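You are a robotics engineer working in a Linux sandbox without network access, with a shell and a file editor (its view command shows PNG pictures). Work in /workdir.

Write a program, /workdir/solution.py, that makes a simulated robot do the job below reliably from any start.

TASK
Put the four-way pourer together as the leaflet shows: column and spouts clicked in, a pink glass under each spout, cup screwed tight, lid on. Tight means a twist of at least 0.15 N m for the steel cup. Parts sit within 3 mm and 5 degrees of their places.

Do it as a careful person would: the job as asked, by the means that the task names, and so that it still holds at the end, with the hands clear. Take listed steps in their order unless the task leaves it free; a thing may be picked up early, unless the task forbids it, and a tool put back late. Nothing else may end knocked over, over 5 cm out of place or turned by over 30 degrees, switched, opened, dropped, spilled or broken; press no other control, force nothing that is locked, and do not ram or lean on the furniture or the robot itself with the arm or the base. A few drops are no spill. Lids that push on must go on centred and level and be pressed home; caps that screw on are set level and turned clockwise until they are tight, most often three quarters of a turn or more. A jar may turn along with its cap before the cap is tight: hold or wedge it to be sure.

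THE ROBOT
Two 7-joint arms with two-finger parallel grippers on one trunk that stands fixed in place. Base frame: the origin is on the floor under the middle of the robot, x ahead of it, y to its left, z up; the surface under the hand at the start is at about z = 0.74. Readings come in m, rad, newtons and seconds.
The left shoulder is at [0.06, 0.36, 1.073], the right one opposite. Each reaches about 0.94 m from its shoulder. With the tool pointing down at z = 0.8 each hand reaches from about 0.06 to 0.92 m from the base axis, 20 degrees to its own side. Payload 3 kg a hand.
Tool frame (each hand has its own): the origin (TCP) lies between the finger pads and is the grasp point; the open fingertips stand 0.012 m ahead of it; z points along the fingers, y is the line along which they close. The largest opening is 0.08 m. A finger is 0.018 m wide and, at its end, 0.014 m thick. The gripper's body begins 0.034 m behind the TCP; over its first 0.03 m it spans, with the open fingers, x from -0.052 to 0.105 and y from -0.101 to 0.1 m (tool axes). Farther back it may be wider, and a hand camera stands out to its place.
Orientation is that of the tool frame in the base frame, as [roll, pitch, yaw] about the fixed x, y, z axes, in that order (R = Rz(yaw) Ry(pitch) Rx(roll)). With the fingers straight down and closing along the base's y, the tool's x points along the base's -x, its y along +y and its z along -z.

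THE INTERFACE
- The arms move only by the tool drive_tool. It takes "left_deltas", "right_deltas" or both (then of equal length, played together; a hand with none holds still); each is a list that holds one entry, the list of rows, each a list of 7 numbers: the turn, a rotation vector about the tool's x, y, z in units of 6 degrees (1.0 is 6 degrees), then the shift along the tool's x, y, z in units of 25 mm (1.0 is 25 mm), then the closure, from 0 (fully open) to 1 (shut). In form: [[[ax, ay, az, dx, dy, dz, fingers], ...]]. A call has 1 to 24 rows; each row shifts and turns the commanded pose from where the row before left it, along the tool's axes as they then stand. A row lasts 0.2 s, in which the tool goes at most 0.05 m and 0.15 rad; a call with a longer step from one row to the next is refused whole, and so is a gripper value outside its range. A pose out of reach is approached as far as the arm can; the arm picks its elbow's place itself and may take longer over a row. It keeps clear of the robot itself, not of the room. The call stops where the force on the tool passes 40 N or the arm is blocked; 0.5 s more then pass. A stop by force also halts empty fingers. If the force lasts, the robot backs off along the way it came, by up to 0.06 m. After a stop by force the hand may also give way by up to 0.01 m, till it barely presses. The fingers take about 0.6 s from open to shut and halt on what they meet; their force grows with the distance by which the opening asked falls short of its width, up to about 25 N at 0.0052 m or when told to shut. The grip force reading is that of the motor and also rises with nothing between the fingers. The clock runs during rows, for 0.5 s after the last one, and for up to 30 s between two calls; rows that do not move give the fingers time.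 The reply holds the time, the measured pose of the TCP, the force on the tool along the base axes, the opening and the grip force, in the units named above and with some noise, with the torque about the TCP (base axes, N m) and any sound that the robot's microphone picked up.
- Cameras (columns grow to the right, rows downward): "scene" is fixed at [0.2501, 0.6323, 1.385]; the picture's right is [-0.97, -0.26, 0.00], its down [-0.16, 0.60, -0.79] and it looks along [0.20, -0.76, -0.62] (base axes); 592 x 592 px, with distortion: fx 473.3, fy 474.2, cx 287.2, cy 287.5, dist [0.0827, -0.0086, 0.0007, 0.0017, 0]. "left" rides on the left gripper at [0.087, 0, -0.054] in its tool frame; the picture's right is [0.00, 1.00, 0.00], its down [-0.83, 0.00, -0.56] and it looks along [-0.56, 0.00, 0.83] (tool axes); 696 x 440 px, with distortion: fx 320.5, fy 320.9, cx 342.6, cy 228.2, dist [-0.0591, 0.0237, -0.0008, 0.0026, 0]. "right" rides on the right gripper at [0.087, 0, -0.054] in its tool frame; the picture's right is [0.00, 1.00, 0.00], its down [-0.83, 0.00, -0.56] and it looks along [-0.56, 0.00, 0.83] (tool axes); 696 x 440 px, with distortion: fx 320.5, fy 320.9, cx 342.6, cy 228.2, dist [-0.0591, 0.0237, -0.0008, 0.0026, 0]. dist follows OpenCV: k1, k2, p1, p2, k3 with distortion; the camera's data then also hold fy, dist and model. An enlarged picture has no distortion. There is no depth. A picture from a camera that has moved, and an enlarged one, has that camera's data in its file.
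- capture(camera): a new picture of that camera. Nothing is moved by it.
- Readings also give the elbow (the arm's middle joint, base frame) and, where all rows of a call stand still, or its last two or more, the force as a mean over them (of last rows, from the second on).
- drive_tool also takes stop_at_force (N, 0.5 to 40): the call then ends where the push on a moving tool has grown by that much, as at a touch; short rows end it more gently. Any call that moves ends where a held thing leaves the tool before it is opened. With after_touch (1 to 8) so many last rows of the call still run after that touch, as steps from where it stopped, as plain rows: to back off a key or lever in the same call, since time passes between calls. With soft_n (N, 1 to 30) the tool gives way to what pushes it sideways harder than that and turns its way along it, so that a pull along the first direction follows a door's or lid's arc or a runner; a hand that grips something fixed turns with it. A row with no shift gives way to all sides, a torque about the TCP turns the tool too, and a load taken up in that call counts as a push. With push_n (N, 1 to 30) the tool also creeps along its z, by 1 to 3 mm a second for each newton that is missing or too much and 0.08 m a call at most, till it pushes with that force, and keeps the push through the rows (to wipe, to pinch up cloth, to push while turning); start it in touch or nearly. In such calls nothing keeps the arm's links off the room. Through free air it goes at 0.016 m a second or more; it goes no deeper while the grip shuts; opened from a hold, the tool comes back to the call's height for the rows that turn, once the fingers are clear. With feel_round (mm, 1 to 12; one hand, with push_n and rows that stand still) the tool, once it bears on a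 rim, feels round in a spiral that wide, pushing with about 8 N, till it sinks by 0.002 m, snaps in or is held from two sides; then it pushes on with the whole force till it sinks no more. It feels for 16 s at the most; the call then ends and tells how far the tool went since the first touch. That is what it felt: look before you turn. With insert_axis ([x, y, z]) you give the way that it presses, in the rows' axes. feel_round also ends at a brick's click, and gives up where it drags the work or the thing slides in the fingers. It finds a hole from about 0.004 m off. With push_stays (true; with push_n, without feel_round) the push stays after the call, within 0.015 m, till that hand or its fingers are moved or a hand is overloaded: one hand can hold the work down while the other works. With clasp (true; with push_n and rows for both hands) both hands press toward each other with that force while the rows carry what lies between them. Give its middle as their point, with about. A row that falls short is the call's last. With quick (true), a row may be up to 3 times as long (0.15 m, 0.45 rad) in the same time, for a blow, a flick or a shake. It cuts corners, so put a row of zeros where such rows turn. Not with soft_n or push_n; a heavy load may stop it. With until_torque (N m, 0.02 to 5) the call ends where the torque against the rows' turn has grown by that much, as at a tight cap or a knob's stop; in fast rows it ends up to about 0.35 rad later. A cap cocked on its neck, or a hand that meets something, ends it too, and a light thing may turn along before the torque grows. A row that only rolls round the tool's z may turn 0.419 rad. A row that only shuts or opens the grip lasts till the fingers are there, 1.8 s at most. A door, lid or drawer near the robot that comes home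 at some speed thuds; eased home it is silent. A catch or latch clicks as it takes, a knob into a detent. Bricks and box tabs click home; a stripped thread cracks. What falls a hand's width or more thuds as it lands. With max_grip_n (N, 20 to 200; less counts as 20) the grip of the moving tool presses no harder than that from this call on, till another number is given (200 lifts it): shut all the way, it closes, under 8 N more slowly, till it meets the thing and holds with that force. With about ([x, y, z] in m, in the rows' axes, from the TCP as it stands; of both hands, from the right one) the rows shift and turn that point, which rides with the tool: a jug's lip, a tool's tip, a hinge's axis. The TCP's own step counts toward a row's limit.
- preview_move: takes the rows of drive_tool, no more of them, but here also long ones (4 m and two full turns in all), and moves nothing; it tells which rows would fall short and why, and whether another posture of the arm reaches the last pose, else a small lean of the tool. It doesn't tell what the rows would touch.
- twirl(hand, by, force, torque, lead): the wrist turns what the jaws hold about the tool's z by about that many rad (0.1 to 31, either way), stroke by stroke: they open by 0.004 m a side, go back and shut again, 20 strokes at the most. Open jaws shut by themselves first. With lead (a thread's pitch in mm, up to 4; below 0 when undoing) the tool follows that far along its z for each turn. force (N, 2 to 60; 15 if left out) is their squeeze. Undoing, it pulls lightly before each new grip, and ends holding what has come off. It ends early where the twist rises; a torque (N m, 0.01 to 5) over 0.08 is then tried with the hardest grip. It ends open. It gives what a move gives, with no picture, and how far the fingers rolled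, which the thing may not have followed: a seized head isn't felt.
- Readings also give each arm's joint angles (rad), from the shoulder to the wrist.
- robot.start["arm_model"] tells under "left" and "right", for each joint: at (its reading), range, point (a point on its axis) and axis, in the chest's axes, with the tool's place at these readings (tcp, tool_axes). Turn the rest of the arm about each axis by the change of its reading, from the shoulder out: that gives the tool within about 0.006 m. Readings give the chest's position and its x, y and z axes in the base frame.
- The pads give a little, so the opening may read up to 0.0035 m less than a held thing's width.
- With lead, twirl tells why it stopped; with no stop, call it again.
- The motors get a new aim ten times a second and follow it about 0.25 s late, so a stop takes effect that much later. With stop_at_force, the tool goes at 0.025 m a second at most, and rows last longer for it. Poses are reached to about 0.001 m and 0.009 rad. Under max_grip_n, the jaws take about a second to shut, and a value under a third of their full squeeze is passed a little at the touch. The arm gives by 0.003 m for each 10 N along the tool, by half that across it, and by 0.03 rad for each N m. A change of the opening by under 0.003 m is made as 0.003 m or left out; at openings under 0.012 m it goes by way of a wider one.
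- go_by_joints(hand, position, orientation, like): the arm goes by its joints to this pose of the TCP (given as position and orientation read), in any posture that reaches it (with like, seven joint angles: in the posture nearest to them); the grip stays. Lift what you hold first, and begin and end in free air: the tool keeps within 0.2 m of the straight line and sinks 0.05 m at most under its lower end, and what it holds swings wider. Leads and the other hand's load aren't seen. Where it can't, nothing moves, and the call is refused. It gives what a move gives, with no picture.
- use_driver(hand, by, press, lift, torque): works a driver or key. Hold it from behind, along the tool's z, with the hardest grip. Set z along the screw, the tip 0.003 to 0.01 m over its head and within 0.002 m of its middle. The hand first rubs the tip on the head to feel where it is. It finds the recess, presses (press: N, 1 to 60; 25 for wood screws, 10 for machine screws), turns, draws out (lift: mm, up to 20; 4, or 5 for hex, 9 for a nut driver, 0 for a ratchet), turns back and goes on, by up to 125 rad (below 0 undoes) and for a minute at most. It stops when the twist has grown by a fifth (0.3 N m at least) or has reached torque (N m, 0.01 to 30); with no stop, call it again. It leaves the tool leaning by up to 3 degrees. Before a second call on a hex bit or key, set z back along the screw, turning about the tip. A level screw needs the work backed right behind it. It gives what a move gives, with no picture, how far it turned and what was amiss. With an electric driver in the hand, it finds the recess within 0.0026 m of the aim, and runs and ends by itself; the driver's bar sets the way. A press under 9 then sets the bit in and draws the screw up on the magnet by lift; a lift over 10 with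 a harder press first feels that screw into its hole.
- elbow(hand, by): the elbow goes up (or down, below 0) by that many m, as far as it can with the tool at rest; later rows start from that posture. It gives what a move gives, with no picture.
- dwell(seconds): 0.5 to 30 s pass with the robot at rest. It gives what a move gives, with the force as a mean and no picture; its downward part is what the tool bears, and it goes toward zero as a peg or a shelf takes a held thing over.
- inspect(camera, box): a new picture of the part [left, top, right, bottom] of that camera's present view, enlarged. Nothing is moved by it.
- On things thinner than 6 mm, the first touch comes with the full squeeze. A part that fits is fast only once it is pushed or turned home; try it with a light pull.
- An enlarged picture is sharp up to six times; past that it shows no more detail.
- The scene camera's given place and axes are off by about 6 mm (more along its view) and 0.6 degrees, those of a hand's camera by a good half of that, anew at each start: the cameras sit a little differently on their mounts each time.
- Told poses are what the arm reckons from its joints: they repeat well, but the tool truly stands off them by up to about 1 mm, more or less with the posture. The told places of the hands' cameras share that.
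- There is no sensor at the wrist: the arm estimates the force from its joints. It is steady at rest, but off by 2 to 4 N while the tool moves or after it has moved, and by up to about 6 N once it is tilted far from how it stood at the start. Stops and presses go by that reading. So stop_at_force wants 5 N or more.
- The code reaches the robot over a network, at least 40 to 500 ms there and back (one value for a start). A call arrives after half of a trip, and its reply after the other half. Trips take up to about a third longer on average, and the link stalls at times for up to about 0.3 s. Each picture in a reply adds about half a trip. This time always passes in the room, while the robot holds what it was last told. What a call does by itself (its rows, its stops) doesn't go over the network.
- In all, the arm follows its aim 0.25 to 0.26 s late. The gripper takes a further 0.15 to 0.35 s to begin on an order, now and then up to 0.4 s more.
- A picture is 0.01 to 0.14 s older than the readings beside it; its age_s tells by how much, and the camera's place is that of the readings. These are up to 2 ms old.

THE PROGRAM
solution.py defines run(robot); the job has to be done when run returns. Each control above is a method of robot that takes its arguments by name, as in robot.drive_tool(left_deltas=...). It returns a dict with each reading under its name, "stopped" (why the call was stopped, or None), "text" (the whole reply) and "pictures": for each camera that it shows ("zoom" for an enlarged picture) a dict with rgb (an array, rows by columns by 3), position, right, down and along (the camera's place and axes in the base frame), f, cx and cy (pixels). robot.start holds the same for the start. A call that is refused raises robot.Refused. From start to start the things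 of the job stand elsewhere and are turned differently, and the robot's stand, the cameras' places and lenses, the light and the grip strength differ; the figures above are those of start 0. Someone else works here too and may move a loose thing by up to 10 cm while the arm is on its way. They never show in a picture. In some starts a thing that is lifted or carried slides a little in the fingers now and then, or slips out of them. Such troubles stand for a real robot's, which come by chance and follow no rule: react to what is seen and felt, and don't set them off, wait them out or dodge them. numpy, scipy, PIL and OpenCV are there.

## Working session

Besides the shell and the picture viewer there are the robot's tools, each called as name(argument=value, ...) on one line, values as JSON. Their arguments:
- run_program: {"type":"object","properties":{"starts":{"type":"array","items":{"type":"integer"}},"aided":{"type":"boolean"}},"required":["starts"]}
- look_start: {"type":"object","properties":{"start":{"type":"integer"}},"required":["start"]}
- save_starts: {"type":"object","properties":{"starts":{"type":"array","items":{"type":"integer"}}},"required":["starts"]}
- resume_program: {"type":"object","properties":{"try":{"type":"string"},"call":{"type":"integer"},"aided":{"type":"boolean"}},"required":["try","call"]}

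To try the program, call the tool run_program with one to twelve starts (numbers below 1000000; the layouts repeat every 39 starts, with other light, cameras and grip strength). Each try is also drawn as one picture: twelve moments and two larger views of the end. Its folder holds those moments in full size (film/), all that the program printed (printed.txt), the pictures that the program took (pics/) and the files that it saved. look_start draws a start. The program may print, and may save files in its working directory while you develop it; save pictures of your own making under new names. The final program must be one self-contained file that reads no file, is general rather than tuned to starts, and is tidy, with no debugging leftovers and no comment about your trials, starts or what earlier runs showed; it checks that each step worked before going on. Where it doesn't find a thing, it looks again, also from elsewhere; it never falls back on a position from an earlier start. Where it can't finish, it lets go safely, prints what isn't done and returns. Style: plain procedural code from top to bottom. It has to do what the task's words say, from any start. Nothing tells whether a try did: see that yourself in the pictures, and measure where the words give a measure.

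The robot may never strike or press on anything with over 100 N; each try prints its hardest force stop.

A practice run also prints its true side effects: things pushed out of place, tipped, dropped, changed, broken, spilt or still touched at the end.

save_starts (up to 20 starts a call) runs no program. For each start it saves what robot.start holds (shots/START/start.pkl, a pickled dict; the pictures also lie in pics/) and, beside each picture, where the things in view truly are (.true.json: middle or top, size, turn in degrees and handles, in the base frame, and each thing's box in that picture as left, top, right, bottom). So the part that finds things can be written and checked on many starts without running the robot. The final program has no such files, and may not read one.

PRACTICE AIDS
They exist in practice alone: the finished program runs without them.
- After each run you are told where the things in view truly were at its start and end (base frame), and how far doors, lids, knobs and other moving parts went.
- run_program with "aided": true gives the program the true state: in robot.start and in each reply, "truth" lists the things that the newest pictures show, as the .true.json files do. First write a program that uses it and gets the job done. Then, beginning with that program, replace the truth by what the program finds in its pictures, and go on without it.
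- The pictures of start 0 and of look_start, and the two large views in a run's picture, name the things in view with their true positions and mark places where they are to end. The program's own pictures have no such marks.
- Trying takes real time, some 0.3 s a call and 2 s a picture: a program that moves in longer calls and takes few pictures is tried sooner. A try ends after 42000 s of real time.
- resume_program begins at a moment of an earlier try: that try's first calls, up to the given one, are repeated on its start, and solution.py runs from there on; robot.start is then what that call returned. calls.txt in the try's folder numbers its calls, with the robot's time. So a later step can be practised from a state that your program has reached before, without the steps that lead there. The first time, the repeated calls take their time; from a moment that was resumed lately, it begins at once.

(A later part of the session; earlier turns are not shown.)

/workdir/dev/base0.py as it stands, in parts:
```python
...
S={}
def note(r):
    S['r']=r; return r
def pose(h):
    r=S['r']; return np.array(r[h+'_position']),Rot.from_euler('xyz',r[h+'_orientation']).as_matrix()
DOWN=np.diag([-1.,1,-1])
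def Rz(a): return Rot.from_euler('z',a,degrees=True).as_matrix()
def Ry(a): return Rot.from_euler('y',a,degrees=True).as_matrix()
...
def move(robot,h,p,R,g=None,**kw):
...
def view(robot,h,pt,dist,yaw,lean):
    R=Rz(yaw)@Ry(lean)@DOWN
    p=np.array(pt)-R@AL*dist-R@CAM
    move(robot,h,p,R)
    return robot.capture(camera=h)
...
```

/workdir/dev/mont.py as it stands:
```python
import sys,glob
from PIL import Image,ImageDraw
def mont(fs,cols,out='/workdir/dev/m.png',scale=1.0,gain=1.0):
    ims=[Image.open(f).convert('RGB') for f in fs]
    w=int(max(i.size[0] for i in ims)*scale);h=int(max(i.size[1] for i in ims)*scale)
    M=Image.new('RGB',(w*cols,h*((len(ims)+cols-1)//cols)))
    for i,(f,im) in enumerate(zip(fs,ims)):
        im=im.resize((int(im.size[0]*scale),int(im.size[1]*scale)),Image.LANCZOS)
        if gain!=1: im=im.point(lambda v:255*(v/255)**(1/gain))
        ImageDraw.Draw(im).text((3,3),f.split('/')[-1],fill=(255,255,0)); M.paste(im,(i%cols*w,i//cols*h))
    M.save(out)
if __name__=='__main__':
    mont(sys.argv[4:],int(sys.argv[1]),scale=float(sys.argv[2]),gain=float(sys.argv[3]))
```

View /workdir/dev/m.png

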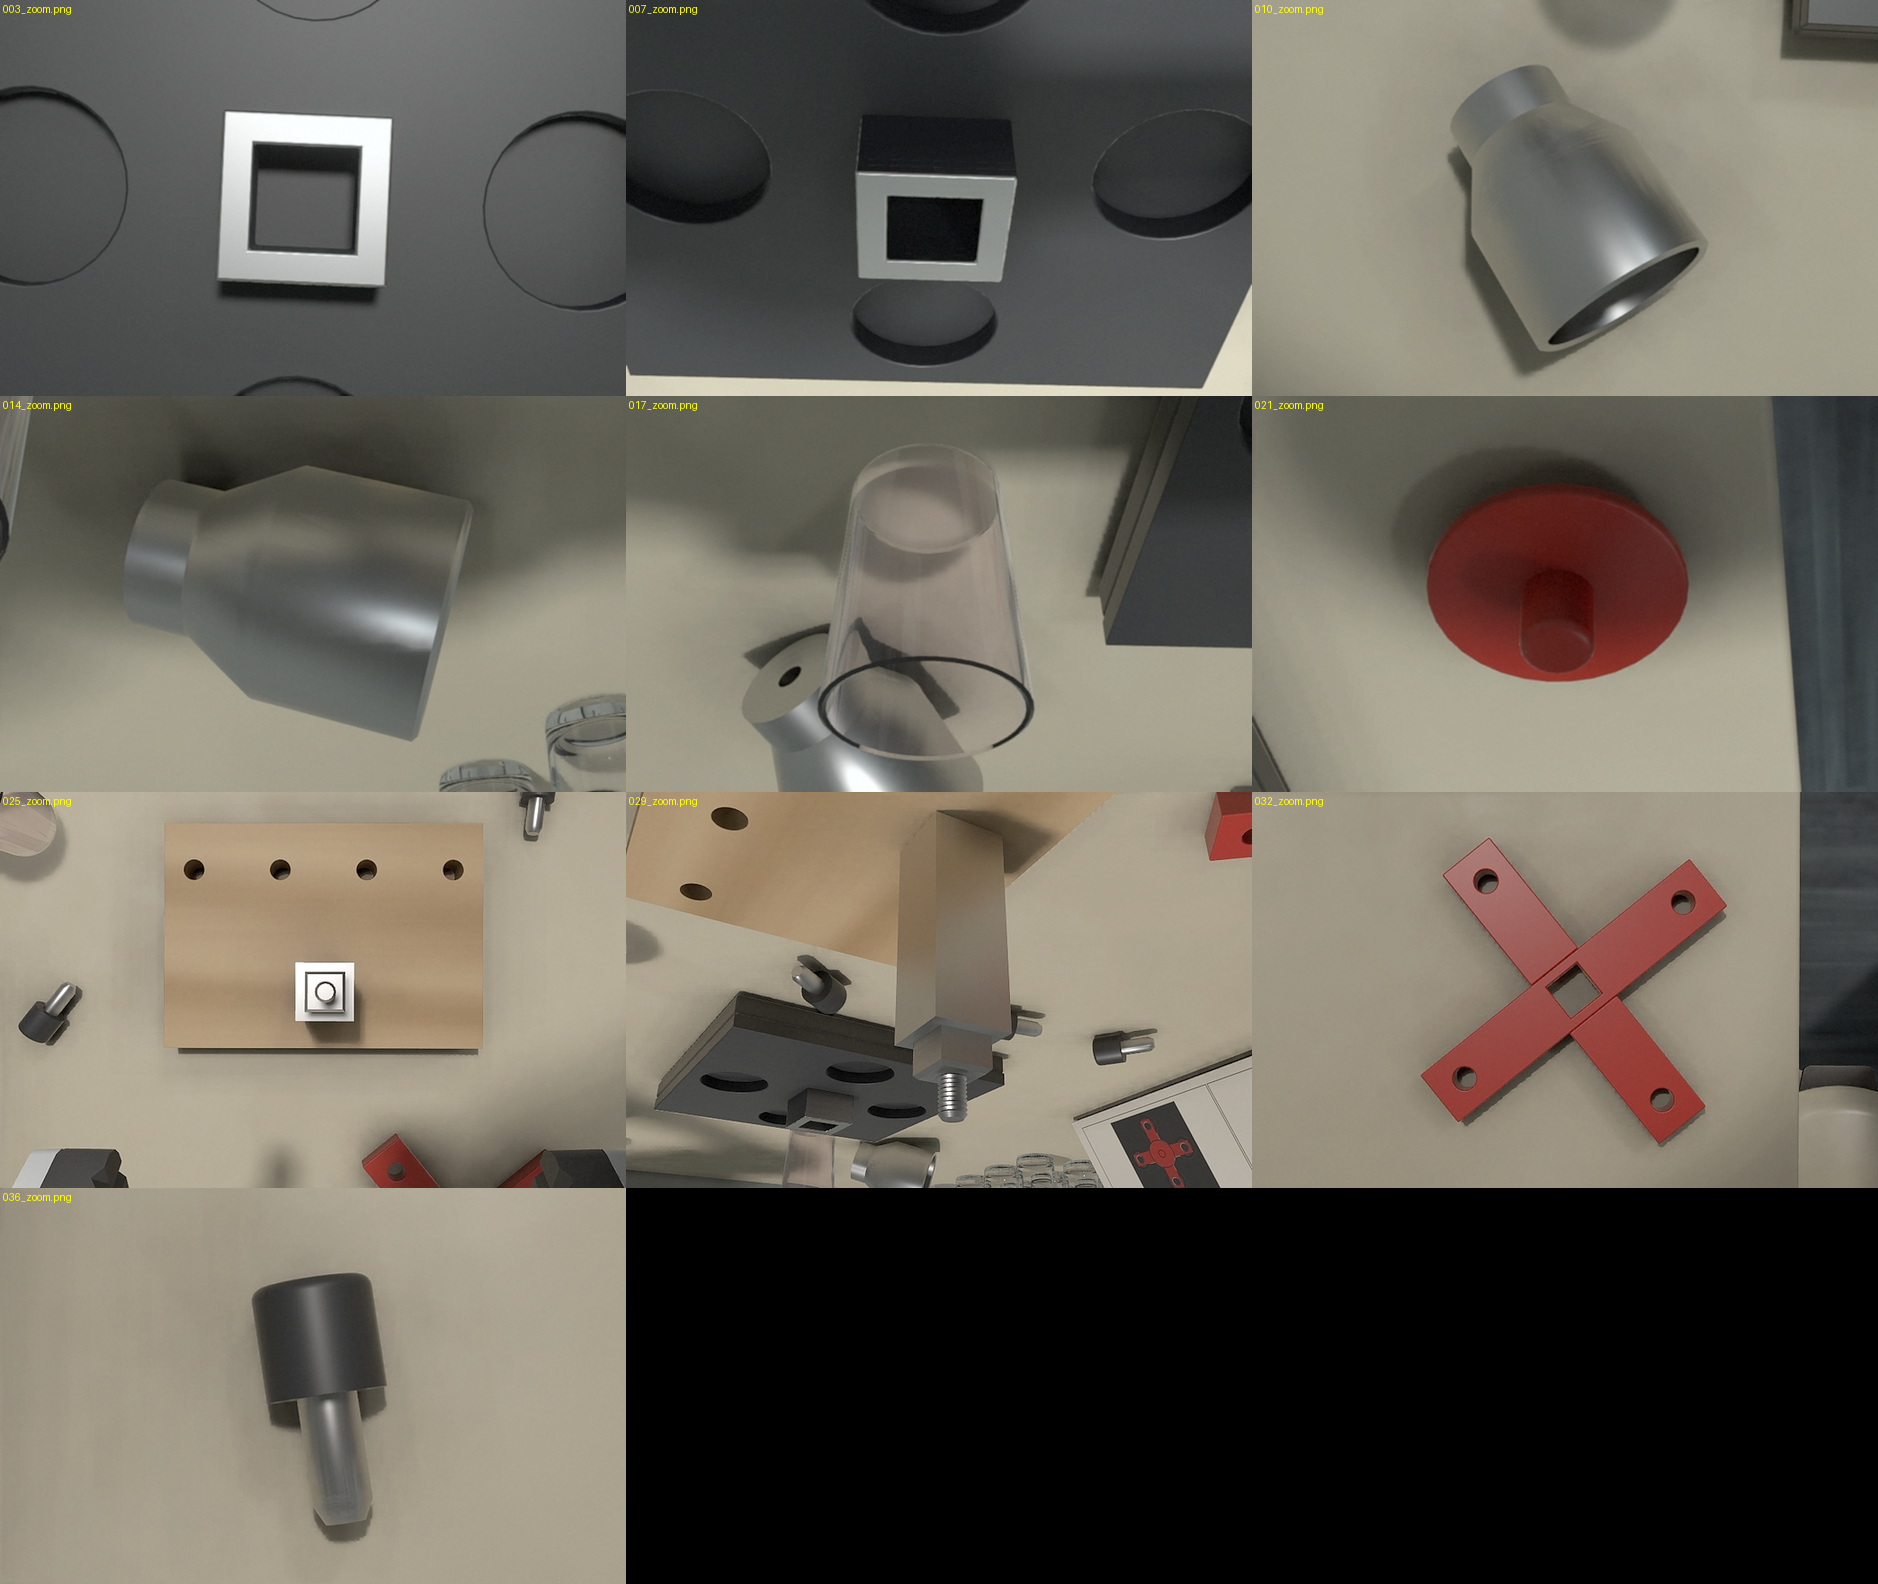

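```bash
cd /workdir; python3 -c "
import pickle,numpy as np
from scipy.spatial.transform import Rotation as Rot
np.set_printoptions(precision=4,suppress=True,linewidth=200)
for s in range(0,39,3):
    d=pickle.load(open(f'shots/{s}/start.pkl','rb'))
    for h in ['left','right'][:1+(s<7)]:
        c=d['pictures'][h]; R=Rot.from_euler('xyz',d[h+'_orientation']).as_matrix()
        print(s,h,R.T@(c['position']-d[h+'_position']),R.T@c['along'],R.T@c['right'],c['f'],c['fy'],c['cx'],c['cy'],c['dist'],c['rgb'].shape,c['model'],c['rgb'].mean((0,1)).round())
"; python3 dev/mont.py 3 0.8 1.0 runs/005_start3/pics/{002,009,016,020}_right.png runs/005_start3/pics/{024,031}_left.png
```

```text
0 left [ 0.087  -0.0002 -0.0525] [-0.5632 -0.0001  0.8263] [-0.0006  1.     -0.0003] 320.5 320.9 342.6 228.2 [-0.0591  0.0237 -0.0008  0.0026  0.    ] (440, 696, 3) radial [84. 77. 64.]
0 right [ 0.0864  0.0005 -0.0541] [-0.5632 -0.0001  0.8264] [0.0002 1.     0.0003] 320.5 320.9 342.6 228.2 [-0.0591  0.0237 -0.0008  0.0026  0.    ] (440, 696, 3) radial [84. 80. 66.]
3 left [ 0.087   0.0005 -0.0532] [-0.5627 -0.      0.8266] [0.0009 1.     0.0007] 320.5 320.9 342.6 228.2 [-0.0591  0.0237 -0.0008  0.0026  0.    ] (440, 696, 3) radial [73. 67. 58.]
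3 right [ 0.0865  0.     -0.0539] [-0.5637 -0.      0.8261] [0.0018 1.     0.0014] 320.5 320.9 342.6 228.2 [-0.0591  0.0237 -0.0008  0.0026  0.    ] (440, 696, 3) radial [85. 83. 73.]
6 left [ 0.0866  0.0004 -0.0527] [-0.5637 -0.0018  0.826 ] [-0.0012  1.      0.0014] 320.5 320.9 342.6 228.2 [-0.0591  0.0237 -0.0008  0.0026  0.    ] (440, 696, 3) radial [76. 75. 67.]
6 right [ 0.0861 -0.0002 -0.0539] [-0.5637 -0.0001  0.826 ] [0.0002 1.     0.0002] 320.5 320.9 342.6 228.2 [-0.0591  0.0237 -0.0008  0.0026  0.    ] (440, 696, 3) radial [94. 92. 82.]
9 left [ 0.0866 -0.0006 -0.0528] [-0.564   0.0004  0.8259] [ 0.      1.     -0.0003] 320.5 320.9 342.6 228.2 [-0.0591  0.0237 -0.0008  0.0026  0.    ] (440, 696, 3) radial [80. 78. 76.]
12 left [ 0.0871  0.0002 -0.0526] [-0.5635 -0.0004  0.8261] [0.0008 1.     0.0011] 320.5 320.9 342.6 228.2 [-0.0591  0.0237 -0.0008  0.0026  0.    ] (440, 696, 3) radial [85. 69. 55.]
15 left [ 0.0867 -0.0003 -0.0532] [-0.5627  0.001   0.8267] [ 0.0006  1.     -0.0008] 320.5 320.9 342.6 228.2 [-0.0591  0.0237 -0.0008  0.0026  0.    ] (440, 696, 3) radial [91. 82. 71.]
18 left [ 0.0868 -0.0004 -0.0529] [-0.5632  0.0021  0.8264] [ 0.0012  1.     -0.0017] 320.5 320.9 342.6 228.2 [-0.0591  0.0237 -0.0008  0.0026  0.    ] (440, 696, 3) radial [98. 93. 81.]
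21 left [ 0.0864 -0.0003 -0.0528] [-0.5615  0.0015  0.8274] [ 0.0024  1.     -0.0003] 320.5 320.9 342.6 228.2 [-0.0591  0.0237 -0.0008  0.0026  0.    ] (440, 696, 3) radial [57. 53. 44.]
24 left [ 0.0864  0.0005 -0.0529] [-0.5621  0.0004  0.8271] [ 0.0004  1.     -0.0001] 320.5 320.9 342.6 228.2 [-0.0591  0.0237 -0.0008  0.0026  0.    ] (440, 696, 3) radial [91. 86. 74.]
27 left [ 0.0864 -0.0004 -0.053 ] [-0.5632 -0.0007  0.8264] [0.0009 1.     0.0015] 320.5 320.9 342.6 228.2 [-0.0591  0.0237 -0.0008  0.0026  0.    ] (440, 696, 3) radial [88. 89. 82.]
30 left [ 0.0863 -0.0003 -0.0525] [-0.5634  0.001   0.8261] [ 0.      1.     -0.0011] 320.5 320.9 342.6 228.2 [-0.0591  0.0237 -0.0008  0.0026  0.    ] (440, 696, 3) radial [72. 71. 68.]
33 left [ 0.0865 -0.0002 -0.0529] [-0.5625 -0.0006  0.8268] [-0.0002  1.      0.0005] 320.5 320.9 342.6 228.2 [-0.0591  0.0237 -0.0008  0.0026  0.    ] (440, 696, 3) radial [84. 76. 62.]
36 left [ 0.0869 -0.0005 -0.053 ] [-0.5634 -0.0002  0.8262] [0.0003 1.     0.0004] 320.5 320.9 342.6 228.2 [-0.0591  0.0237 -0.0008  0.0026  0.    ] (440, 696, 3) radial [89. 84. 74.]
```

View /workdir/dev/m.png

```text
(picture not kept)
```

```bash
cd /workdir; cat dev/base0.py - > solution.py <<'E'
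np.set_printoptions(precision=2,suppress=True,linewidth=200)
def rel(robot,h):
    c=robot.capture(camera=h)['pictures'][h]; p,R=pose(h)
    print('   cam in tool',R.T@(c['position']-p)*1000,R.T@c['along']*1000,R.T@c['right']*1000)
def show(h,p):
    q,Q=pose(h); r=S['r']
    print('   t',r['time'],(q-p)*1000,np.degrees(r[h+'_orientation']),r[h+'_wrist_force'],r[h+'_moment'],r[h+'_joint angles'])
def run(robot):
    import sys; sys.stdout=open('log.txt','w')
    note(robot.start); t0=time.time()
    h='right'; rel(robot,h); rel(robot,'left')
    for p,R in (([0.5,-0.25,0.95],DOWN),([0.7,-0.2,0.92],Rz(60)@Ry(20)@DOWN)):
        p=np.array(p)
        move(robot,h,p,R); show(h,p)
        for i in range(2): note(robot.dwell(seconds=0.5)); show(h,p)
        rel(robot,h); rel(robot,h)
        for i in range(3): note(robot.drive_tool(right_deltas=[[[0]*7]])); show(h,p)
        for i in range(3): move(robot,h,p,R); show(h,p)
        for i in range(4): note(robot.drive_tool(right_deltas=[[[0,0,0,0,0.02,0,0]]])); show(h,p)
        rel(robot,h)
    rel(robot,'left')
    print(time.time()-t0)
    move(robot,'right',[0.5,-0.2,1.1],DOWN)
    view(robot,'left',[0.5,-0.2,1.2],0.4,-90,-55.7); note(robot.dwell(seconds=0.5)); print(S['r']['text'])
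    move(robot,'right',[0.5,-0.2,1.1],Rz(90)@DOWN); robot.capture(camera='left'); print(pose('right'))
    robot.capture(camera='scene')
    move(robot,'right',[0.5,-0.4,1.1],Rz(-90)@DOWN); robot.capture(camera='right')
    move(robot,'right',[0.68,-0.42,0.86],DOWN); robot.capture(camera='right')
    robot.inspect(camera='right',box=[30,290,260,440]); robot.inspect(camera='right',box=[420,290,650,440])
    move(robot,'right',[0.68,-0.42,0.86],DOWN,g=1);  note(robot.dwell(seconds=1.5)); robot.inspect(camera='right',box=[230,290,460,440])
    print(S['r']['text'])
    sys.stdout.flush()
E
```

```text
(no output)
```

run_program(starts=[3])

```text
start 3: the program ran to its end; ended at 51 s after 51 calls; force stops 0; side effects: none; picture: runs/006_start3/film.png
truly, at the start (base frame, m): pourer foot middle [0.51, -0.154, 0.761], turned -93.0 degrees; red cross piece middle [0.59, 0.215, 0.746], turned 129.0 degrees; pink shot glass middle [0.556, -0.297, 0.772], turned -150.0 degrees; pink shot glass middle [0.391, -0.429, 0.772], turned -21.0 degrees; pink shot glass middle [0.38, -0.33, 0.772], turned 26.0 degrees; pink shot glass middle [0.346, -0.037, 0.772], turned -3.0 degrees; red lid middle [0.334, -0.169, 0.754], turned -174.0 degrees; square column middle [0.443, 0.136, 0.801], turned -90.0 degrees; spout middle [0.569, -0.009, 0.749], turned 106.0 degrees; spout middle [0.453, -0.017, 0.749], turned -121.0 degrees; spout middle [0.65, -0.004, 0.749], turned 155.0 degrees; spout middle [0.336, 0.256, 0.749], turned 90.0 degrees; steel cup middle [0.647, -0.322, 0.768], turned -148.0 degrees
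truly, at the end (base frame, m): pourer foot middle [0.51, -0.154, 0.761], turned -93.0 degrees; red cross piece middle [0.59, 0.215, 0.746], turned 129.0 degrees; pink shot glass middle [0.556, -0.297, 0.772], turned -150.0 degrees; pink shot glass middle [0.391, -0.429, 0.772], turned -21.0 degrees; pink shot glass middle [0.38, -0.33, 0.772], turned 26.0 degrees; pink shot glass middle [0.346, -0.037, 0.772], turned -3.0 degrees; red lid middle [0.334, -0.169, 0.754], turned -174.0 degrees; square column middle [0.443, 0.136, 0.801], turned -90.0 degrees; spout middle [0.569, -0.009, 0.749], turned 106.0 degrees; spout middle [0.453, -0.017, 0.749], turned -121.0 degrees; spout middle [0.65, -0.004, 0.749], turned 155.0 degrees; spout middle [0.336, 0.256, 0.749], turned 90.0 degrees; steel cup middle [0.647, -0.322, 0.768], turned -148.0 degrees; shot glass middle [0.803, -0.366, 0.772], turned 127.0 degrees; shot glass middle [0.803, -0.428, 0.772], turned 164.0 degrees
```

```bash
cd /workdir; d=$(ls -d runs/*|tail -1); echo $d; cat $d/log.txt; ls $d/pics | grep png | tr '\n' ' '; python3 dev/mont.py 3 0.9 1.4 $(ls $d/pics/*.png | tail -8)
```

```text
runs/006_start3
   cam in tool [ 86.62  -0.09 -53.85] [-563.9    -0.43  825.85] [   1.   1000.01    1.3 ]
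   cam in tool [ 87.     0.37 -53.1 ] [-562.8     0.08  826.6 ] [   0.59 1000.      0.49]
move right 6 [-0.2 -0.5  0.4] [ 0.02 -0.   -0.09] None [] 2.9
   t 2.9 [-0.2 -0.5  0.4] [ 180.02    0.   -179.91] [0.1, 0.1, -1.2] [0.02, 0.06, 0.08] [-0.12, -0.099, 0.367, 2.525, 0.054, 0.71, 0.202]
   t 4.0 [-0.2 -0.4  0.4] [ 180.02    0.   -179.91] [0.2, 0.2, -1.1] [0.0, 0.06, 0.08] [-0.12, -0.099, 0.367, 2.525, 0.054, 0.71, 0.202]
   t 5.1 [-0.2 -0.4  0.4] [ 180.02    0.   -179.91] [0.2, 0.1, -1.3] [0.01, 0.07, 0.08] [-0.12, -0.099, 0.367, 2.525, 0.054, 0.71, 0.202]
   cam in tool [ 85.9   -0.29 -53.9 ] [-562.      0.44  827.1 ] [   0.91 1000.      0.19]
   cam in tool [ 85.9   -0.29 -53.9 ] [-562.      0.44  827.1 ] [   0.91 1000.      0.09]
   t 6.9 [-0.2 -0.4  0.4] [ 180.02    0.   -179.91] [0.2, 0.2, -1.2] [0.01, 0.06, 0.08] [-0.12, -0.099, 0.367, 2.525, 0.054, 0.71, 0.202]
   t 7.7 [-0.2 -0.4  0.4] [ 180.02    0.   -179.91] [0.2, 0.3, -1.2] [0.0, 0.07, 0.08] [-0.12, -0.099, 0.367, 2.525, 0.054, 0.71, 0.202]
   t 8.5 [-0.2 -0.4  0.4] [ 180.02    0.   -179.91] [0.2, 0.2, -1.2] [0.01, 0.06, 0.08] [-0.12, -0.099, 0.367, 2.525, 0.054, 0.71, 0.202]
move right 1 [-0.6  0.6 -1. ] [ 0.02 -0.   -0.09] None [] 9.3
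   t 9.3 [-0.6  0.6 -1. ] [ 180.02    0.   -179.91] [0.4, -0.4, -1.3] [0.03, 0.06, 0.04] [-0.119, -0.098, 0.368, 2.527, 0.054, 0.707, 0.204]
move right 1 [ 0.9 -0.1  0.4] [ 0.02 -0.   -0.09] None [] 10.1
   t 10.1 [ 0.9 -0.1  0.4] [ 180.02    0.   -179.91] [0.2, 0.1, -1.6] [-0.04, 0.01, 0.08] [-0.12, -0.096, 0.367, 2.522, 0.052, 0.71, 0.204]
move right 1 [-0.3 -0.4  0.3] [0.02 0.   0.38] None [] 10.9
   t 10.9 [-0.3 -0.4  0.3] [180.02   0.   179.62] [0.7, 0.1, -1.6] [0.04, 0.05, 0.08] [-0.12, -0.099, 0.367, 2.525, 0.054, 0.71, 0.211]
   t 11.7 [-0.7  0.5  0.3] [180.02   0.   179.62] [0.7, -0.2, -1.6] [0.03, 0.03, 0.05] [-0.119, -0.099, 0.368, 2.525, 0.054, 0.71, 0.213]
   t 12.5 [-0.6  0.4  0.3] [180.02   0.   179.62] [0.7, -0.3, -1.5] [0.04, 0.02, 0.05] [-0.119, -0.099, 0.368, 2.525, 0.054, 0.71, 0.213]
   t 13.3 [0.2 1.6 0.3] [180.02   0.   179.62] [0.7, -0.6, -1.6] [0.04, 0.0, 0.06] [-0.119, -0.098, 0.37, 2.524, 0.054, 0.71, 0.216]
   t 14.1 [0.1 1.5 0.3] [180.02   0.   179.62] [0.7, -0.6, -1.5] [0.04, 0.0, 0.05] [-0.119, -0.098, 0.37, 2.524, 0.054, 0.71, 0.216]
   cam in tool [ 86.51   0.51 -53.9 ] [-562.31    0.04  827.  ] [   0.39 1000.02    0.19]
move right 8 [-0.7  0.3  0.2] [-0.2  -0.   -0.18] None [] 16.5
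   t 16.5 [-0.7  0.3  0.2] [ 179.74  -20.   -119.81] [-0.2, -0.5, -1.1] [-0.13, 0.03, 0.09] [0.037, 0.688, 0.358, 1.466, -0.456, 1.335, -0.524]
   t 17.6 [-0.7  0.8  0.4] [ 179.91  -20.   -119.81] [0.0, 0.0, -1.7] [-0.21, 0.06, 0.05] [0.037, 0.684, 0.358, 1.47, -0.459, 1.332, -0.52]
   t 18.7 [-0.7  0.8  0.4] [ 179.91  -20.   -119.81] [0.0, 0.1, -1.5] [-0.21, 0.05, 0.05] [0.037, 0.684, 0.358, 1.47, -0.459, 1.332, -0.52]
   cam in tool [ 86.13   0.08 -53.68] [-561.53   -0.81  827.46] [   0.05 1000.06    1.08]
   cam in tool [ 86.13   0.08 -53.68] [-561.45   -0.86  827.49] [   0.05 1000.06    1.08]
   t 19.8 [-0.7  0.8  0.4] [ 179.91  -20.   -119.81] [0.1, 0.1, -1.6] [-0.23, 0.06, 0.04] [0.037, 0.684, 0.358, 1.47, -0.459, 1.332, -0.52]
   t 20.6 [-0.7  0.8  0.4] [ 179.91  -20.   -119.81] [0.1, 0.0, -1.6] [-0.22, 0.07, 0.04] [0.037, 0.684, 0.358, 1.47, -0.459, 1.332, -0.52]
   t 21.4 [-0.7  0.8  0.4] [ 179.91  -20.   -119.81] [0.0, 0.1, -1.6] [-0.21, 0.06, 0.04] [0.037, 0.684, 0.358, 1.47, -0.459, 1.332, -0.52]
move right 1 [-0.3 -0.2  0.4] [-0.02 -0.   -0.18] None [] 22.2
   t 22.2 [-0.3 -0.2  0.4] [ 179.91  -20.   -119.81] [0.0, 0.9, -1.8] [-0.28, 0.1, 0.08] [0.037, 0.684, 0.356, 1.47, -0.459, 1.332, -0.522]
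move right 1 [ 0.5  0.6 -0.4] [ 0.1  -0.29  0.3 ] None [] 23.0
   t 23.0 [ 0.5  0.6 -0.4] [-179.79  -19.71 -120.32] [-0.6, 0.5, -2.0] [-0.21, 0.02, 0.01] [0.037, 0.686, 0.356, 1.47, -0.457, 1.325, -0.513]
move right 1 [-0.1  0.1 -0.4] [-0.24  0.23  0.09] None [] 24.0
   t 24.0 [-0.1  0.1 -0.4] [ 179.79  -20.23 -120.09] [-0.4, -0.2, -2.1] [-0.08, 0.01, -0.12] [0.038, 0.691, 0.354, 1.459, -0.457, 1.34, -0.52]
   t 24.8 [-0.4  0.  -0.5] [ 179.79  -20.28 -119.98] [-0.5, 0.2, -2.5] [-0.09, 0.02, -0.12] [0.038, 0.689, 0.354, 1.463, -0.457, 1.339, -0.52]
   t 25.6 [-0.8 -0.2 -0.5] [ 179.79  -20.17 -120.09] [-0.2, 0.1, -2.6] [-0.08, 0.05, -0.13] [0.037, 0.688, 0.354, 1.466, -0.457, 1.337, -0.518]
   t 26.4 [-1.3  0.6 -0.6] [ 179.79  -20.17 -120.09] [-0.1, -0.2, -2.6] [-0.05, 0.06, -0.13] [0.038, 0.688, 0.356, 1.466, -0.457, 1.337, -0.518]
   t 27.2 [-1.2  0.5 -0.5] [ 179.79  -20.17 -120.09] [-0.1, -0.2, -2.6] [-0.06, 0.06, -0.12] [0.038, 0.688, 0.356, 1.466, -0.457, 1.337, -0.518]
   cam in tool [ 86.2   -0.06 -54.1 ] [-561.07    0.34  827.82] [   1.03 1000.09    0.24]
   cam in tool [ 87.     0.47 -53.1 ] [-562.7     0.08  826.6 ] [   0.99 1000.      0.59]
19.409947156906128
move right 8 [-0.9 -0.4 -0.9] [-0.03 -0.46 -0.02] None [] 29.7
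move left 13 [0.1 0.5 1. ] [ 0.1  -0.11 -0.07] None [] 32.9
time: 34.1
left_position: [0.5001, 0.1065, 1.2421]
left_orientation: [-3.135, 0.974, 1.58]
left_wrist_force: [2.3, 0.8, -1.3]
left_mean force: [2.37, 0.73, -1.38]
left_moment: [-0.18, 0.28, -0.35]
left_width: 0.0801
left_gripper_force: 0.0
left_joint angles: [1.187, -0.522, -0.759, 2.248, 0.656, 0.932, -1.456]
left_elbow: [0.073, 0.479, 1.3773]
right_position: [0.4985, -0.2004, 1.0995]
right_orientation: [-3.141, 0.005, -3.138]
right_wrist_force: [2.2, -0.5, -2.0]
right_mean force: [2.17, -0.41, -1.95]
right_moment: [0.07, 0.17, 0.02]
right_width: 0.0801
right_gripper_force: 0.1
right_joint angles: [-0.096, -0.293, 0.414, 2.288, 0.127, 1.121, 0.243]
right_elbow: [0.0441, -0.325, 1.3971]
chest position: [0.0, 0.0001, 1.0731]
chest axes: [[1.0, 0.0, 0.0], [0.0, 1.0, 0.0], [0.0, 0.0, 1.0]]
move right 12 [0.3 0.  0. ] [-0.09  0.   -0.39] None [] 37.1
(array([ 0.5, -0.2,  1.1]), array([[ 0.01, -1.  , -0.  ],
       [-1.  , -0.01, -0.  ],
       [-0.  ,  0.  , -1.  ]]))
move right 23 [ 1.4 57.   0.3] [-0.47 -0.5  43.3 ] stopped in row 19 (right hand): the arm was blocked (forearm on something outside); the commanded pose is now the measured one [] 43.0
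move right 17 [-170.    85.9  236.3] [  0.45  -1.44 131.  ] stopped in row 2 (right hand): the arm was blocked; the commanded pose is now the measured one [] 44.9
move right 17 [-165.1   88.6  228.4] [  1.27  -2.26 127.48] stopped in row 2 (right hand): the arm was blocked; the commanded pose is now the measured one [] 48.5
time: 51.1
left_position: [0.4997, 0.1034, 1.2404]
left_orientation: [-3.135, 0.974, 1.58]
left_wrist_force: [2.0, 1.8, -0.1]
left_mean force: [1.99, 1.74, -0.07]
left_moment: [-0.17, 0.33, -0.29]
left_width: 0.0801
left_gripper_force: 0.0
left_joint angles: [1.19, -0.517, -0.756, 2.251, 0.663, 0.923, -1.459]
left_elbow: [0.0741, 0.4771, 1.3771]
right_position: [0.5157, -0.3339, 1.0883]
right_orientation: [3.121, 0.03, 0.913]
right_wrist_force: [-0.8, 1.1, -0.2]
right_mean force: [-0.77, 1.11, -0.17]
right_moment: [-0.01, -0.06, 0.02]
right_width: 0.0
right_gripper_force: 30.9
right_joint angles: [1.091, -0.49, -0.918, 2.314, -0.452, 1.189, -3.637]
right_elbow: [0.07, -0.4831, 1.3751]
the right forearm leant on something, up to 38 N
chest position: [0.0, 0.0005, 1.0731]
chest axes: [[1.0, 0.0, 0.0], [0.0, 1.0, -0.0004], [0.0, 0.0004, 1.0]]
hardest press of base, trunk or arm so far: 81 N
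stops so far: 3
000_left.png 000_right.png 000_scene.png 001_right.png 002_left.png 007_right.png 008_right.png 020_right.png 025_right.png 026_right.png 038_right.png 040_left.png 044_left.png 047_left.png 048_scene.png 051_right.png 053_right.png 054_zoom.png 055_zoom.png 059_zoom.png 
```

View /workdir/dev/m.png

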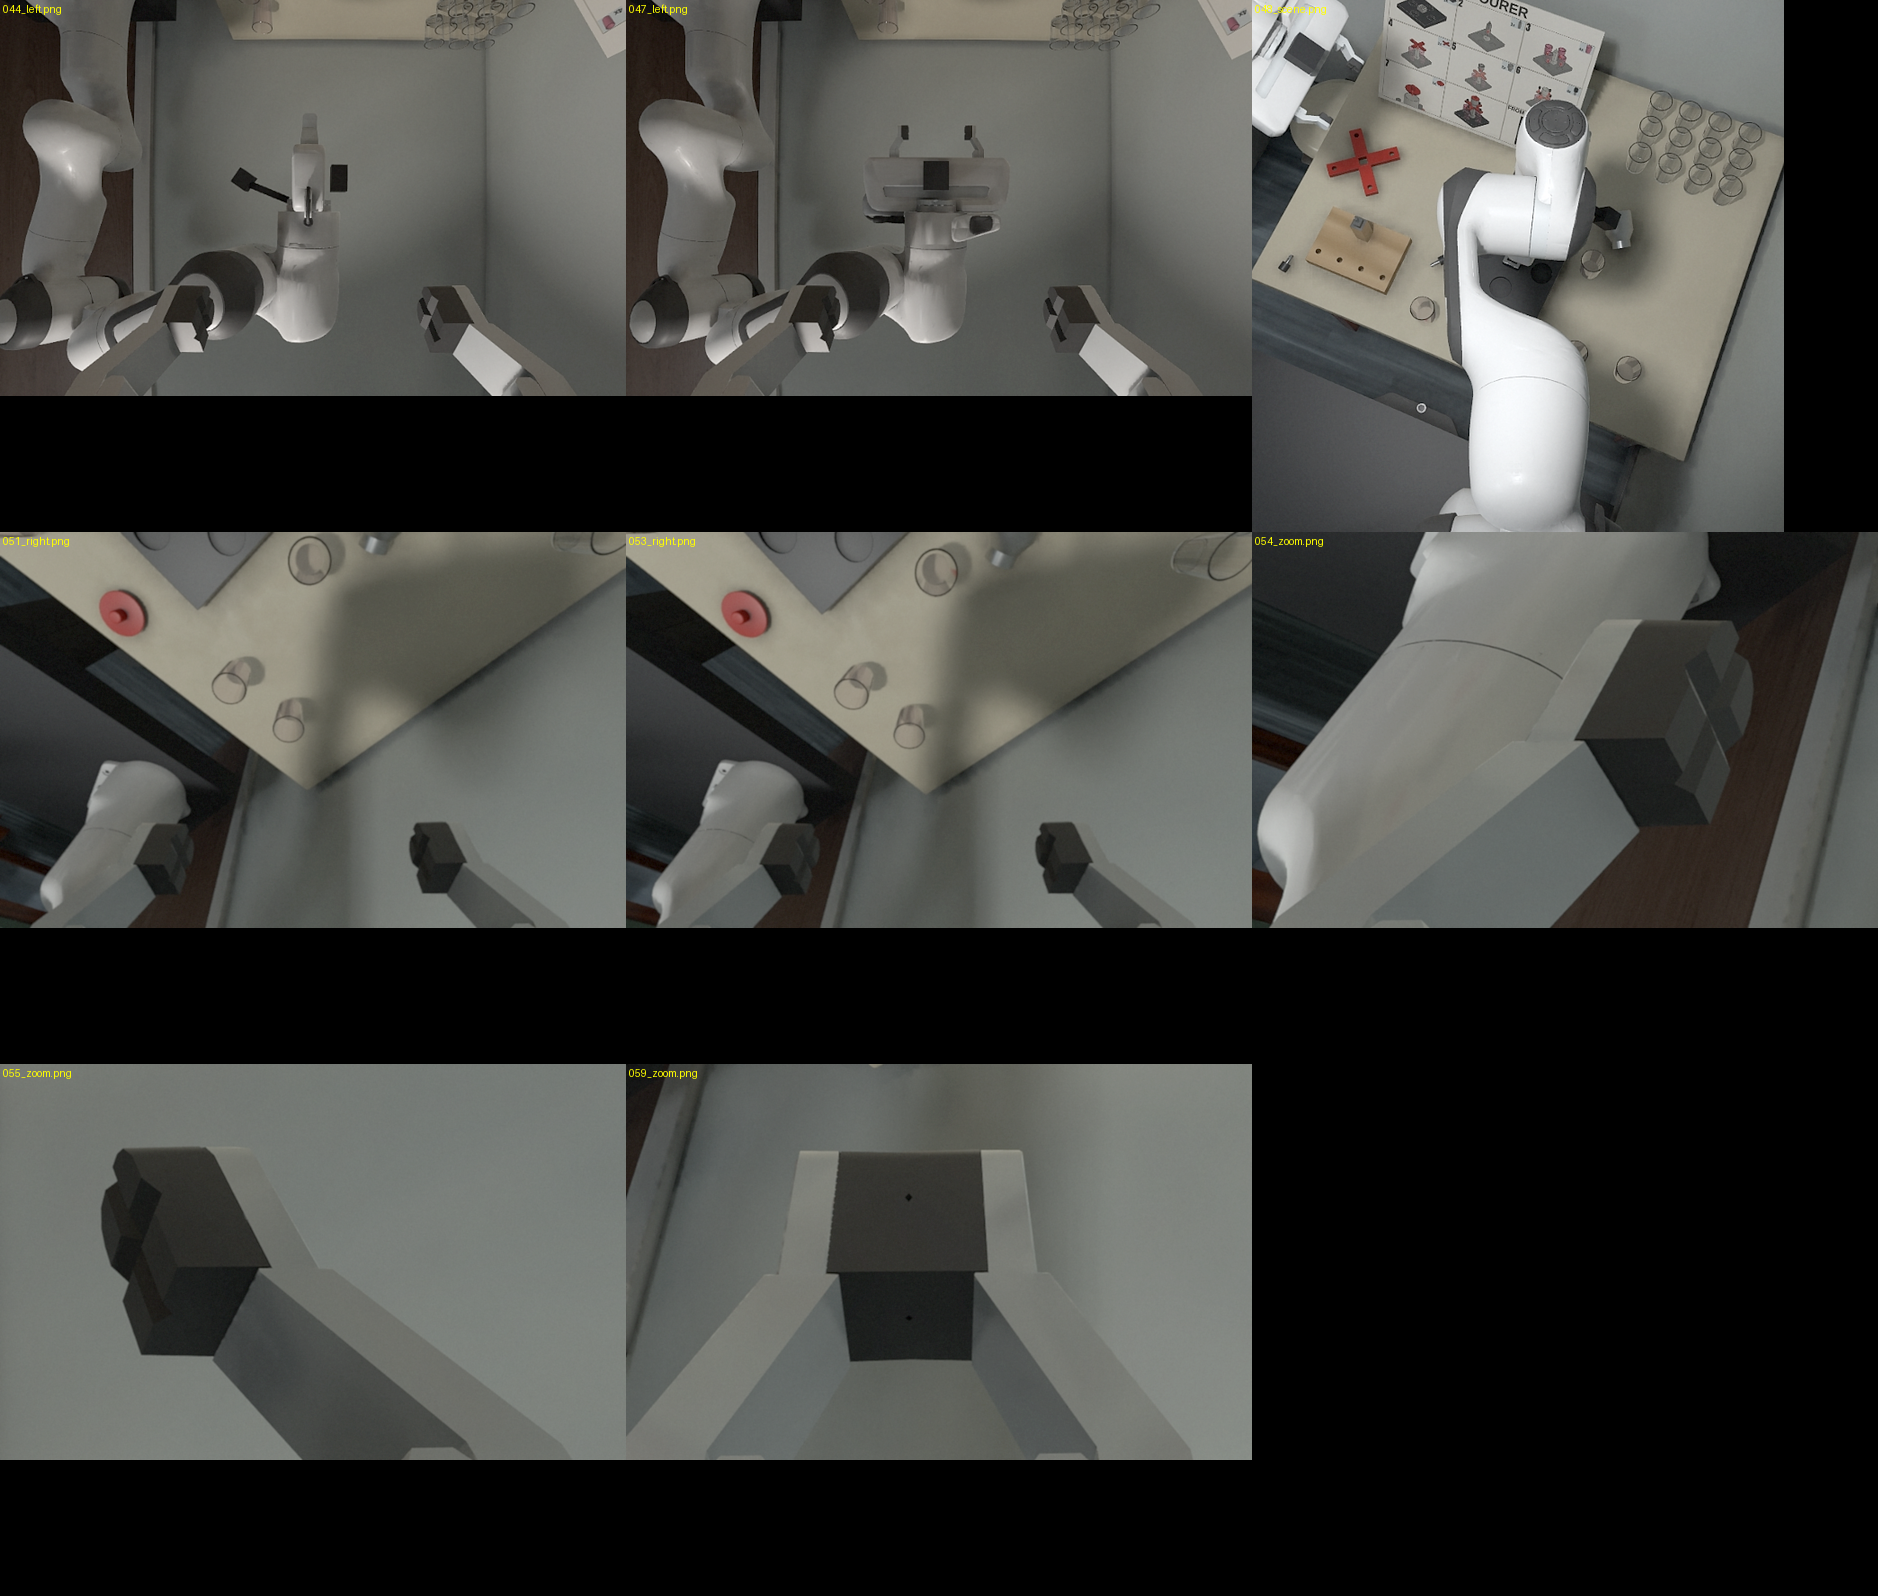

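```bash
cd /workdir; cat > dev/t1.py <<'E'
import cv2,json,numpy as np
from scipy.spatial.transform import Rotation as Rot
np.set_printoptions(precision=2,suppress=True,linewidth=200)
d='runs/006_start3/pics/'
def cam(n):
    c=json.load(open(d+n+'.json')); return np.array(c['position']),np.array([c['right'],c['down'],c['along']]).T,c
def tool(p,e):
    R=Rot.from_euler('xyz',e,degrees=True).as_matrix()
    return np.array(p)+R@[0.0865,0,-0.054], R@np.array([[0,1,0],[-0.8264,0,-0.5632],[-0.5632,0,0.8264]]).T
for a,b,ta,tb in (('008_right','020_right',([.4998,-.2504,.9504],[180.02,0,-179.91]),([.5001,-.2485,.9503],[180.02,0,179.62])),
                  ('026_right','038_right',([.6993,-.1992,.9204],[179.91,-20,-119.81]),([.6988,-.1995,.9195],[179.79,-20.17,-120.09]))):
    A=cv2.imread(d+a+'.png',0);B=cv2.imread(d+b+'.png',0)
    m=np.zeros_like(A); m[20:300,20:-20]=1
    p=cv2.goodFeaturesToTrack(A,12,0.05,15,mask=m)
    q,st,_=cv2.calcOpticalFlowPyrLK(A,B,p,None,winSize=(21,21))
    pa,Ra,c=cam(a);pb,Rb,_=cam(b)
    K=np.array([[c['f'],0,c['cx']],[0,c['fy'],c['cy']],[0,0,1]]);D=np.array(c['dist'])
    for nm,(pa,Ra),(pb,Rb) in (('cam',(pa,Ra),(pb,Rb)),('tool',tool(*ta),tool(*tb))):
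        r=np.c_[cv2.undistortPoints(p,K,D)[:,0],np.ones(len(p))]@Ra.T
        X=pa+r*((0.77-pa[2])/r[:,2])[:,None]
        u=cv2.projectPoints((X-pb)@Rb,np.zeros(3),np.zeros(3),K,D)[0][:,0]
        print(nm,np.median(u-q[:,0],0),np.std(u-q[:,0],0),'flow',np.median(q-p,0))
import pickle
from PIL import Image
rows=[]
for s in range(0,12):
    dd=pickle.load(open(f'shots/{s}/start.pkl','rb'))
    rows.append(np.hstack([dd['pictures'][h]['rgb'][305:425,120:580] for h in ('left','right')]))
Image.fromarray(np.hstack([np.vstack(rows[:6]),np.vstack(rows[6:])])).save('dev/m.png')
E
python3 dev/t1.py
```

```text
cam [-0.58  0.35] [0.35 0.36] flow [[-2.35 -1.33]]
tool [ 0.52 -0.19] [0.44 0.44] flow [[-2.35 -1.33]]
cam [-0.35  0.01] [0.33 2.06] flow [[-1.33  2.  ]]
tool [ 0.3  -0.12] [0.4  2.05] flow [[-1.33  2.  ]]
```

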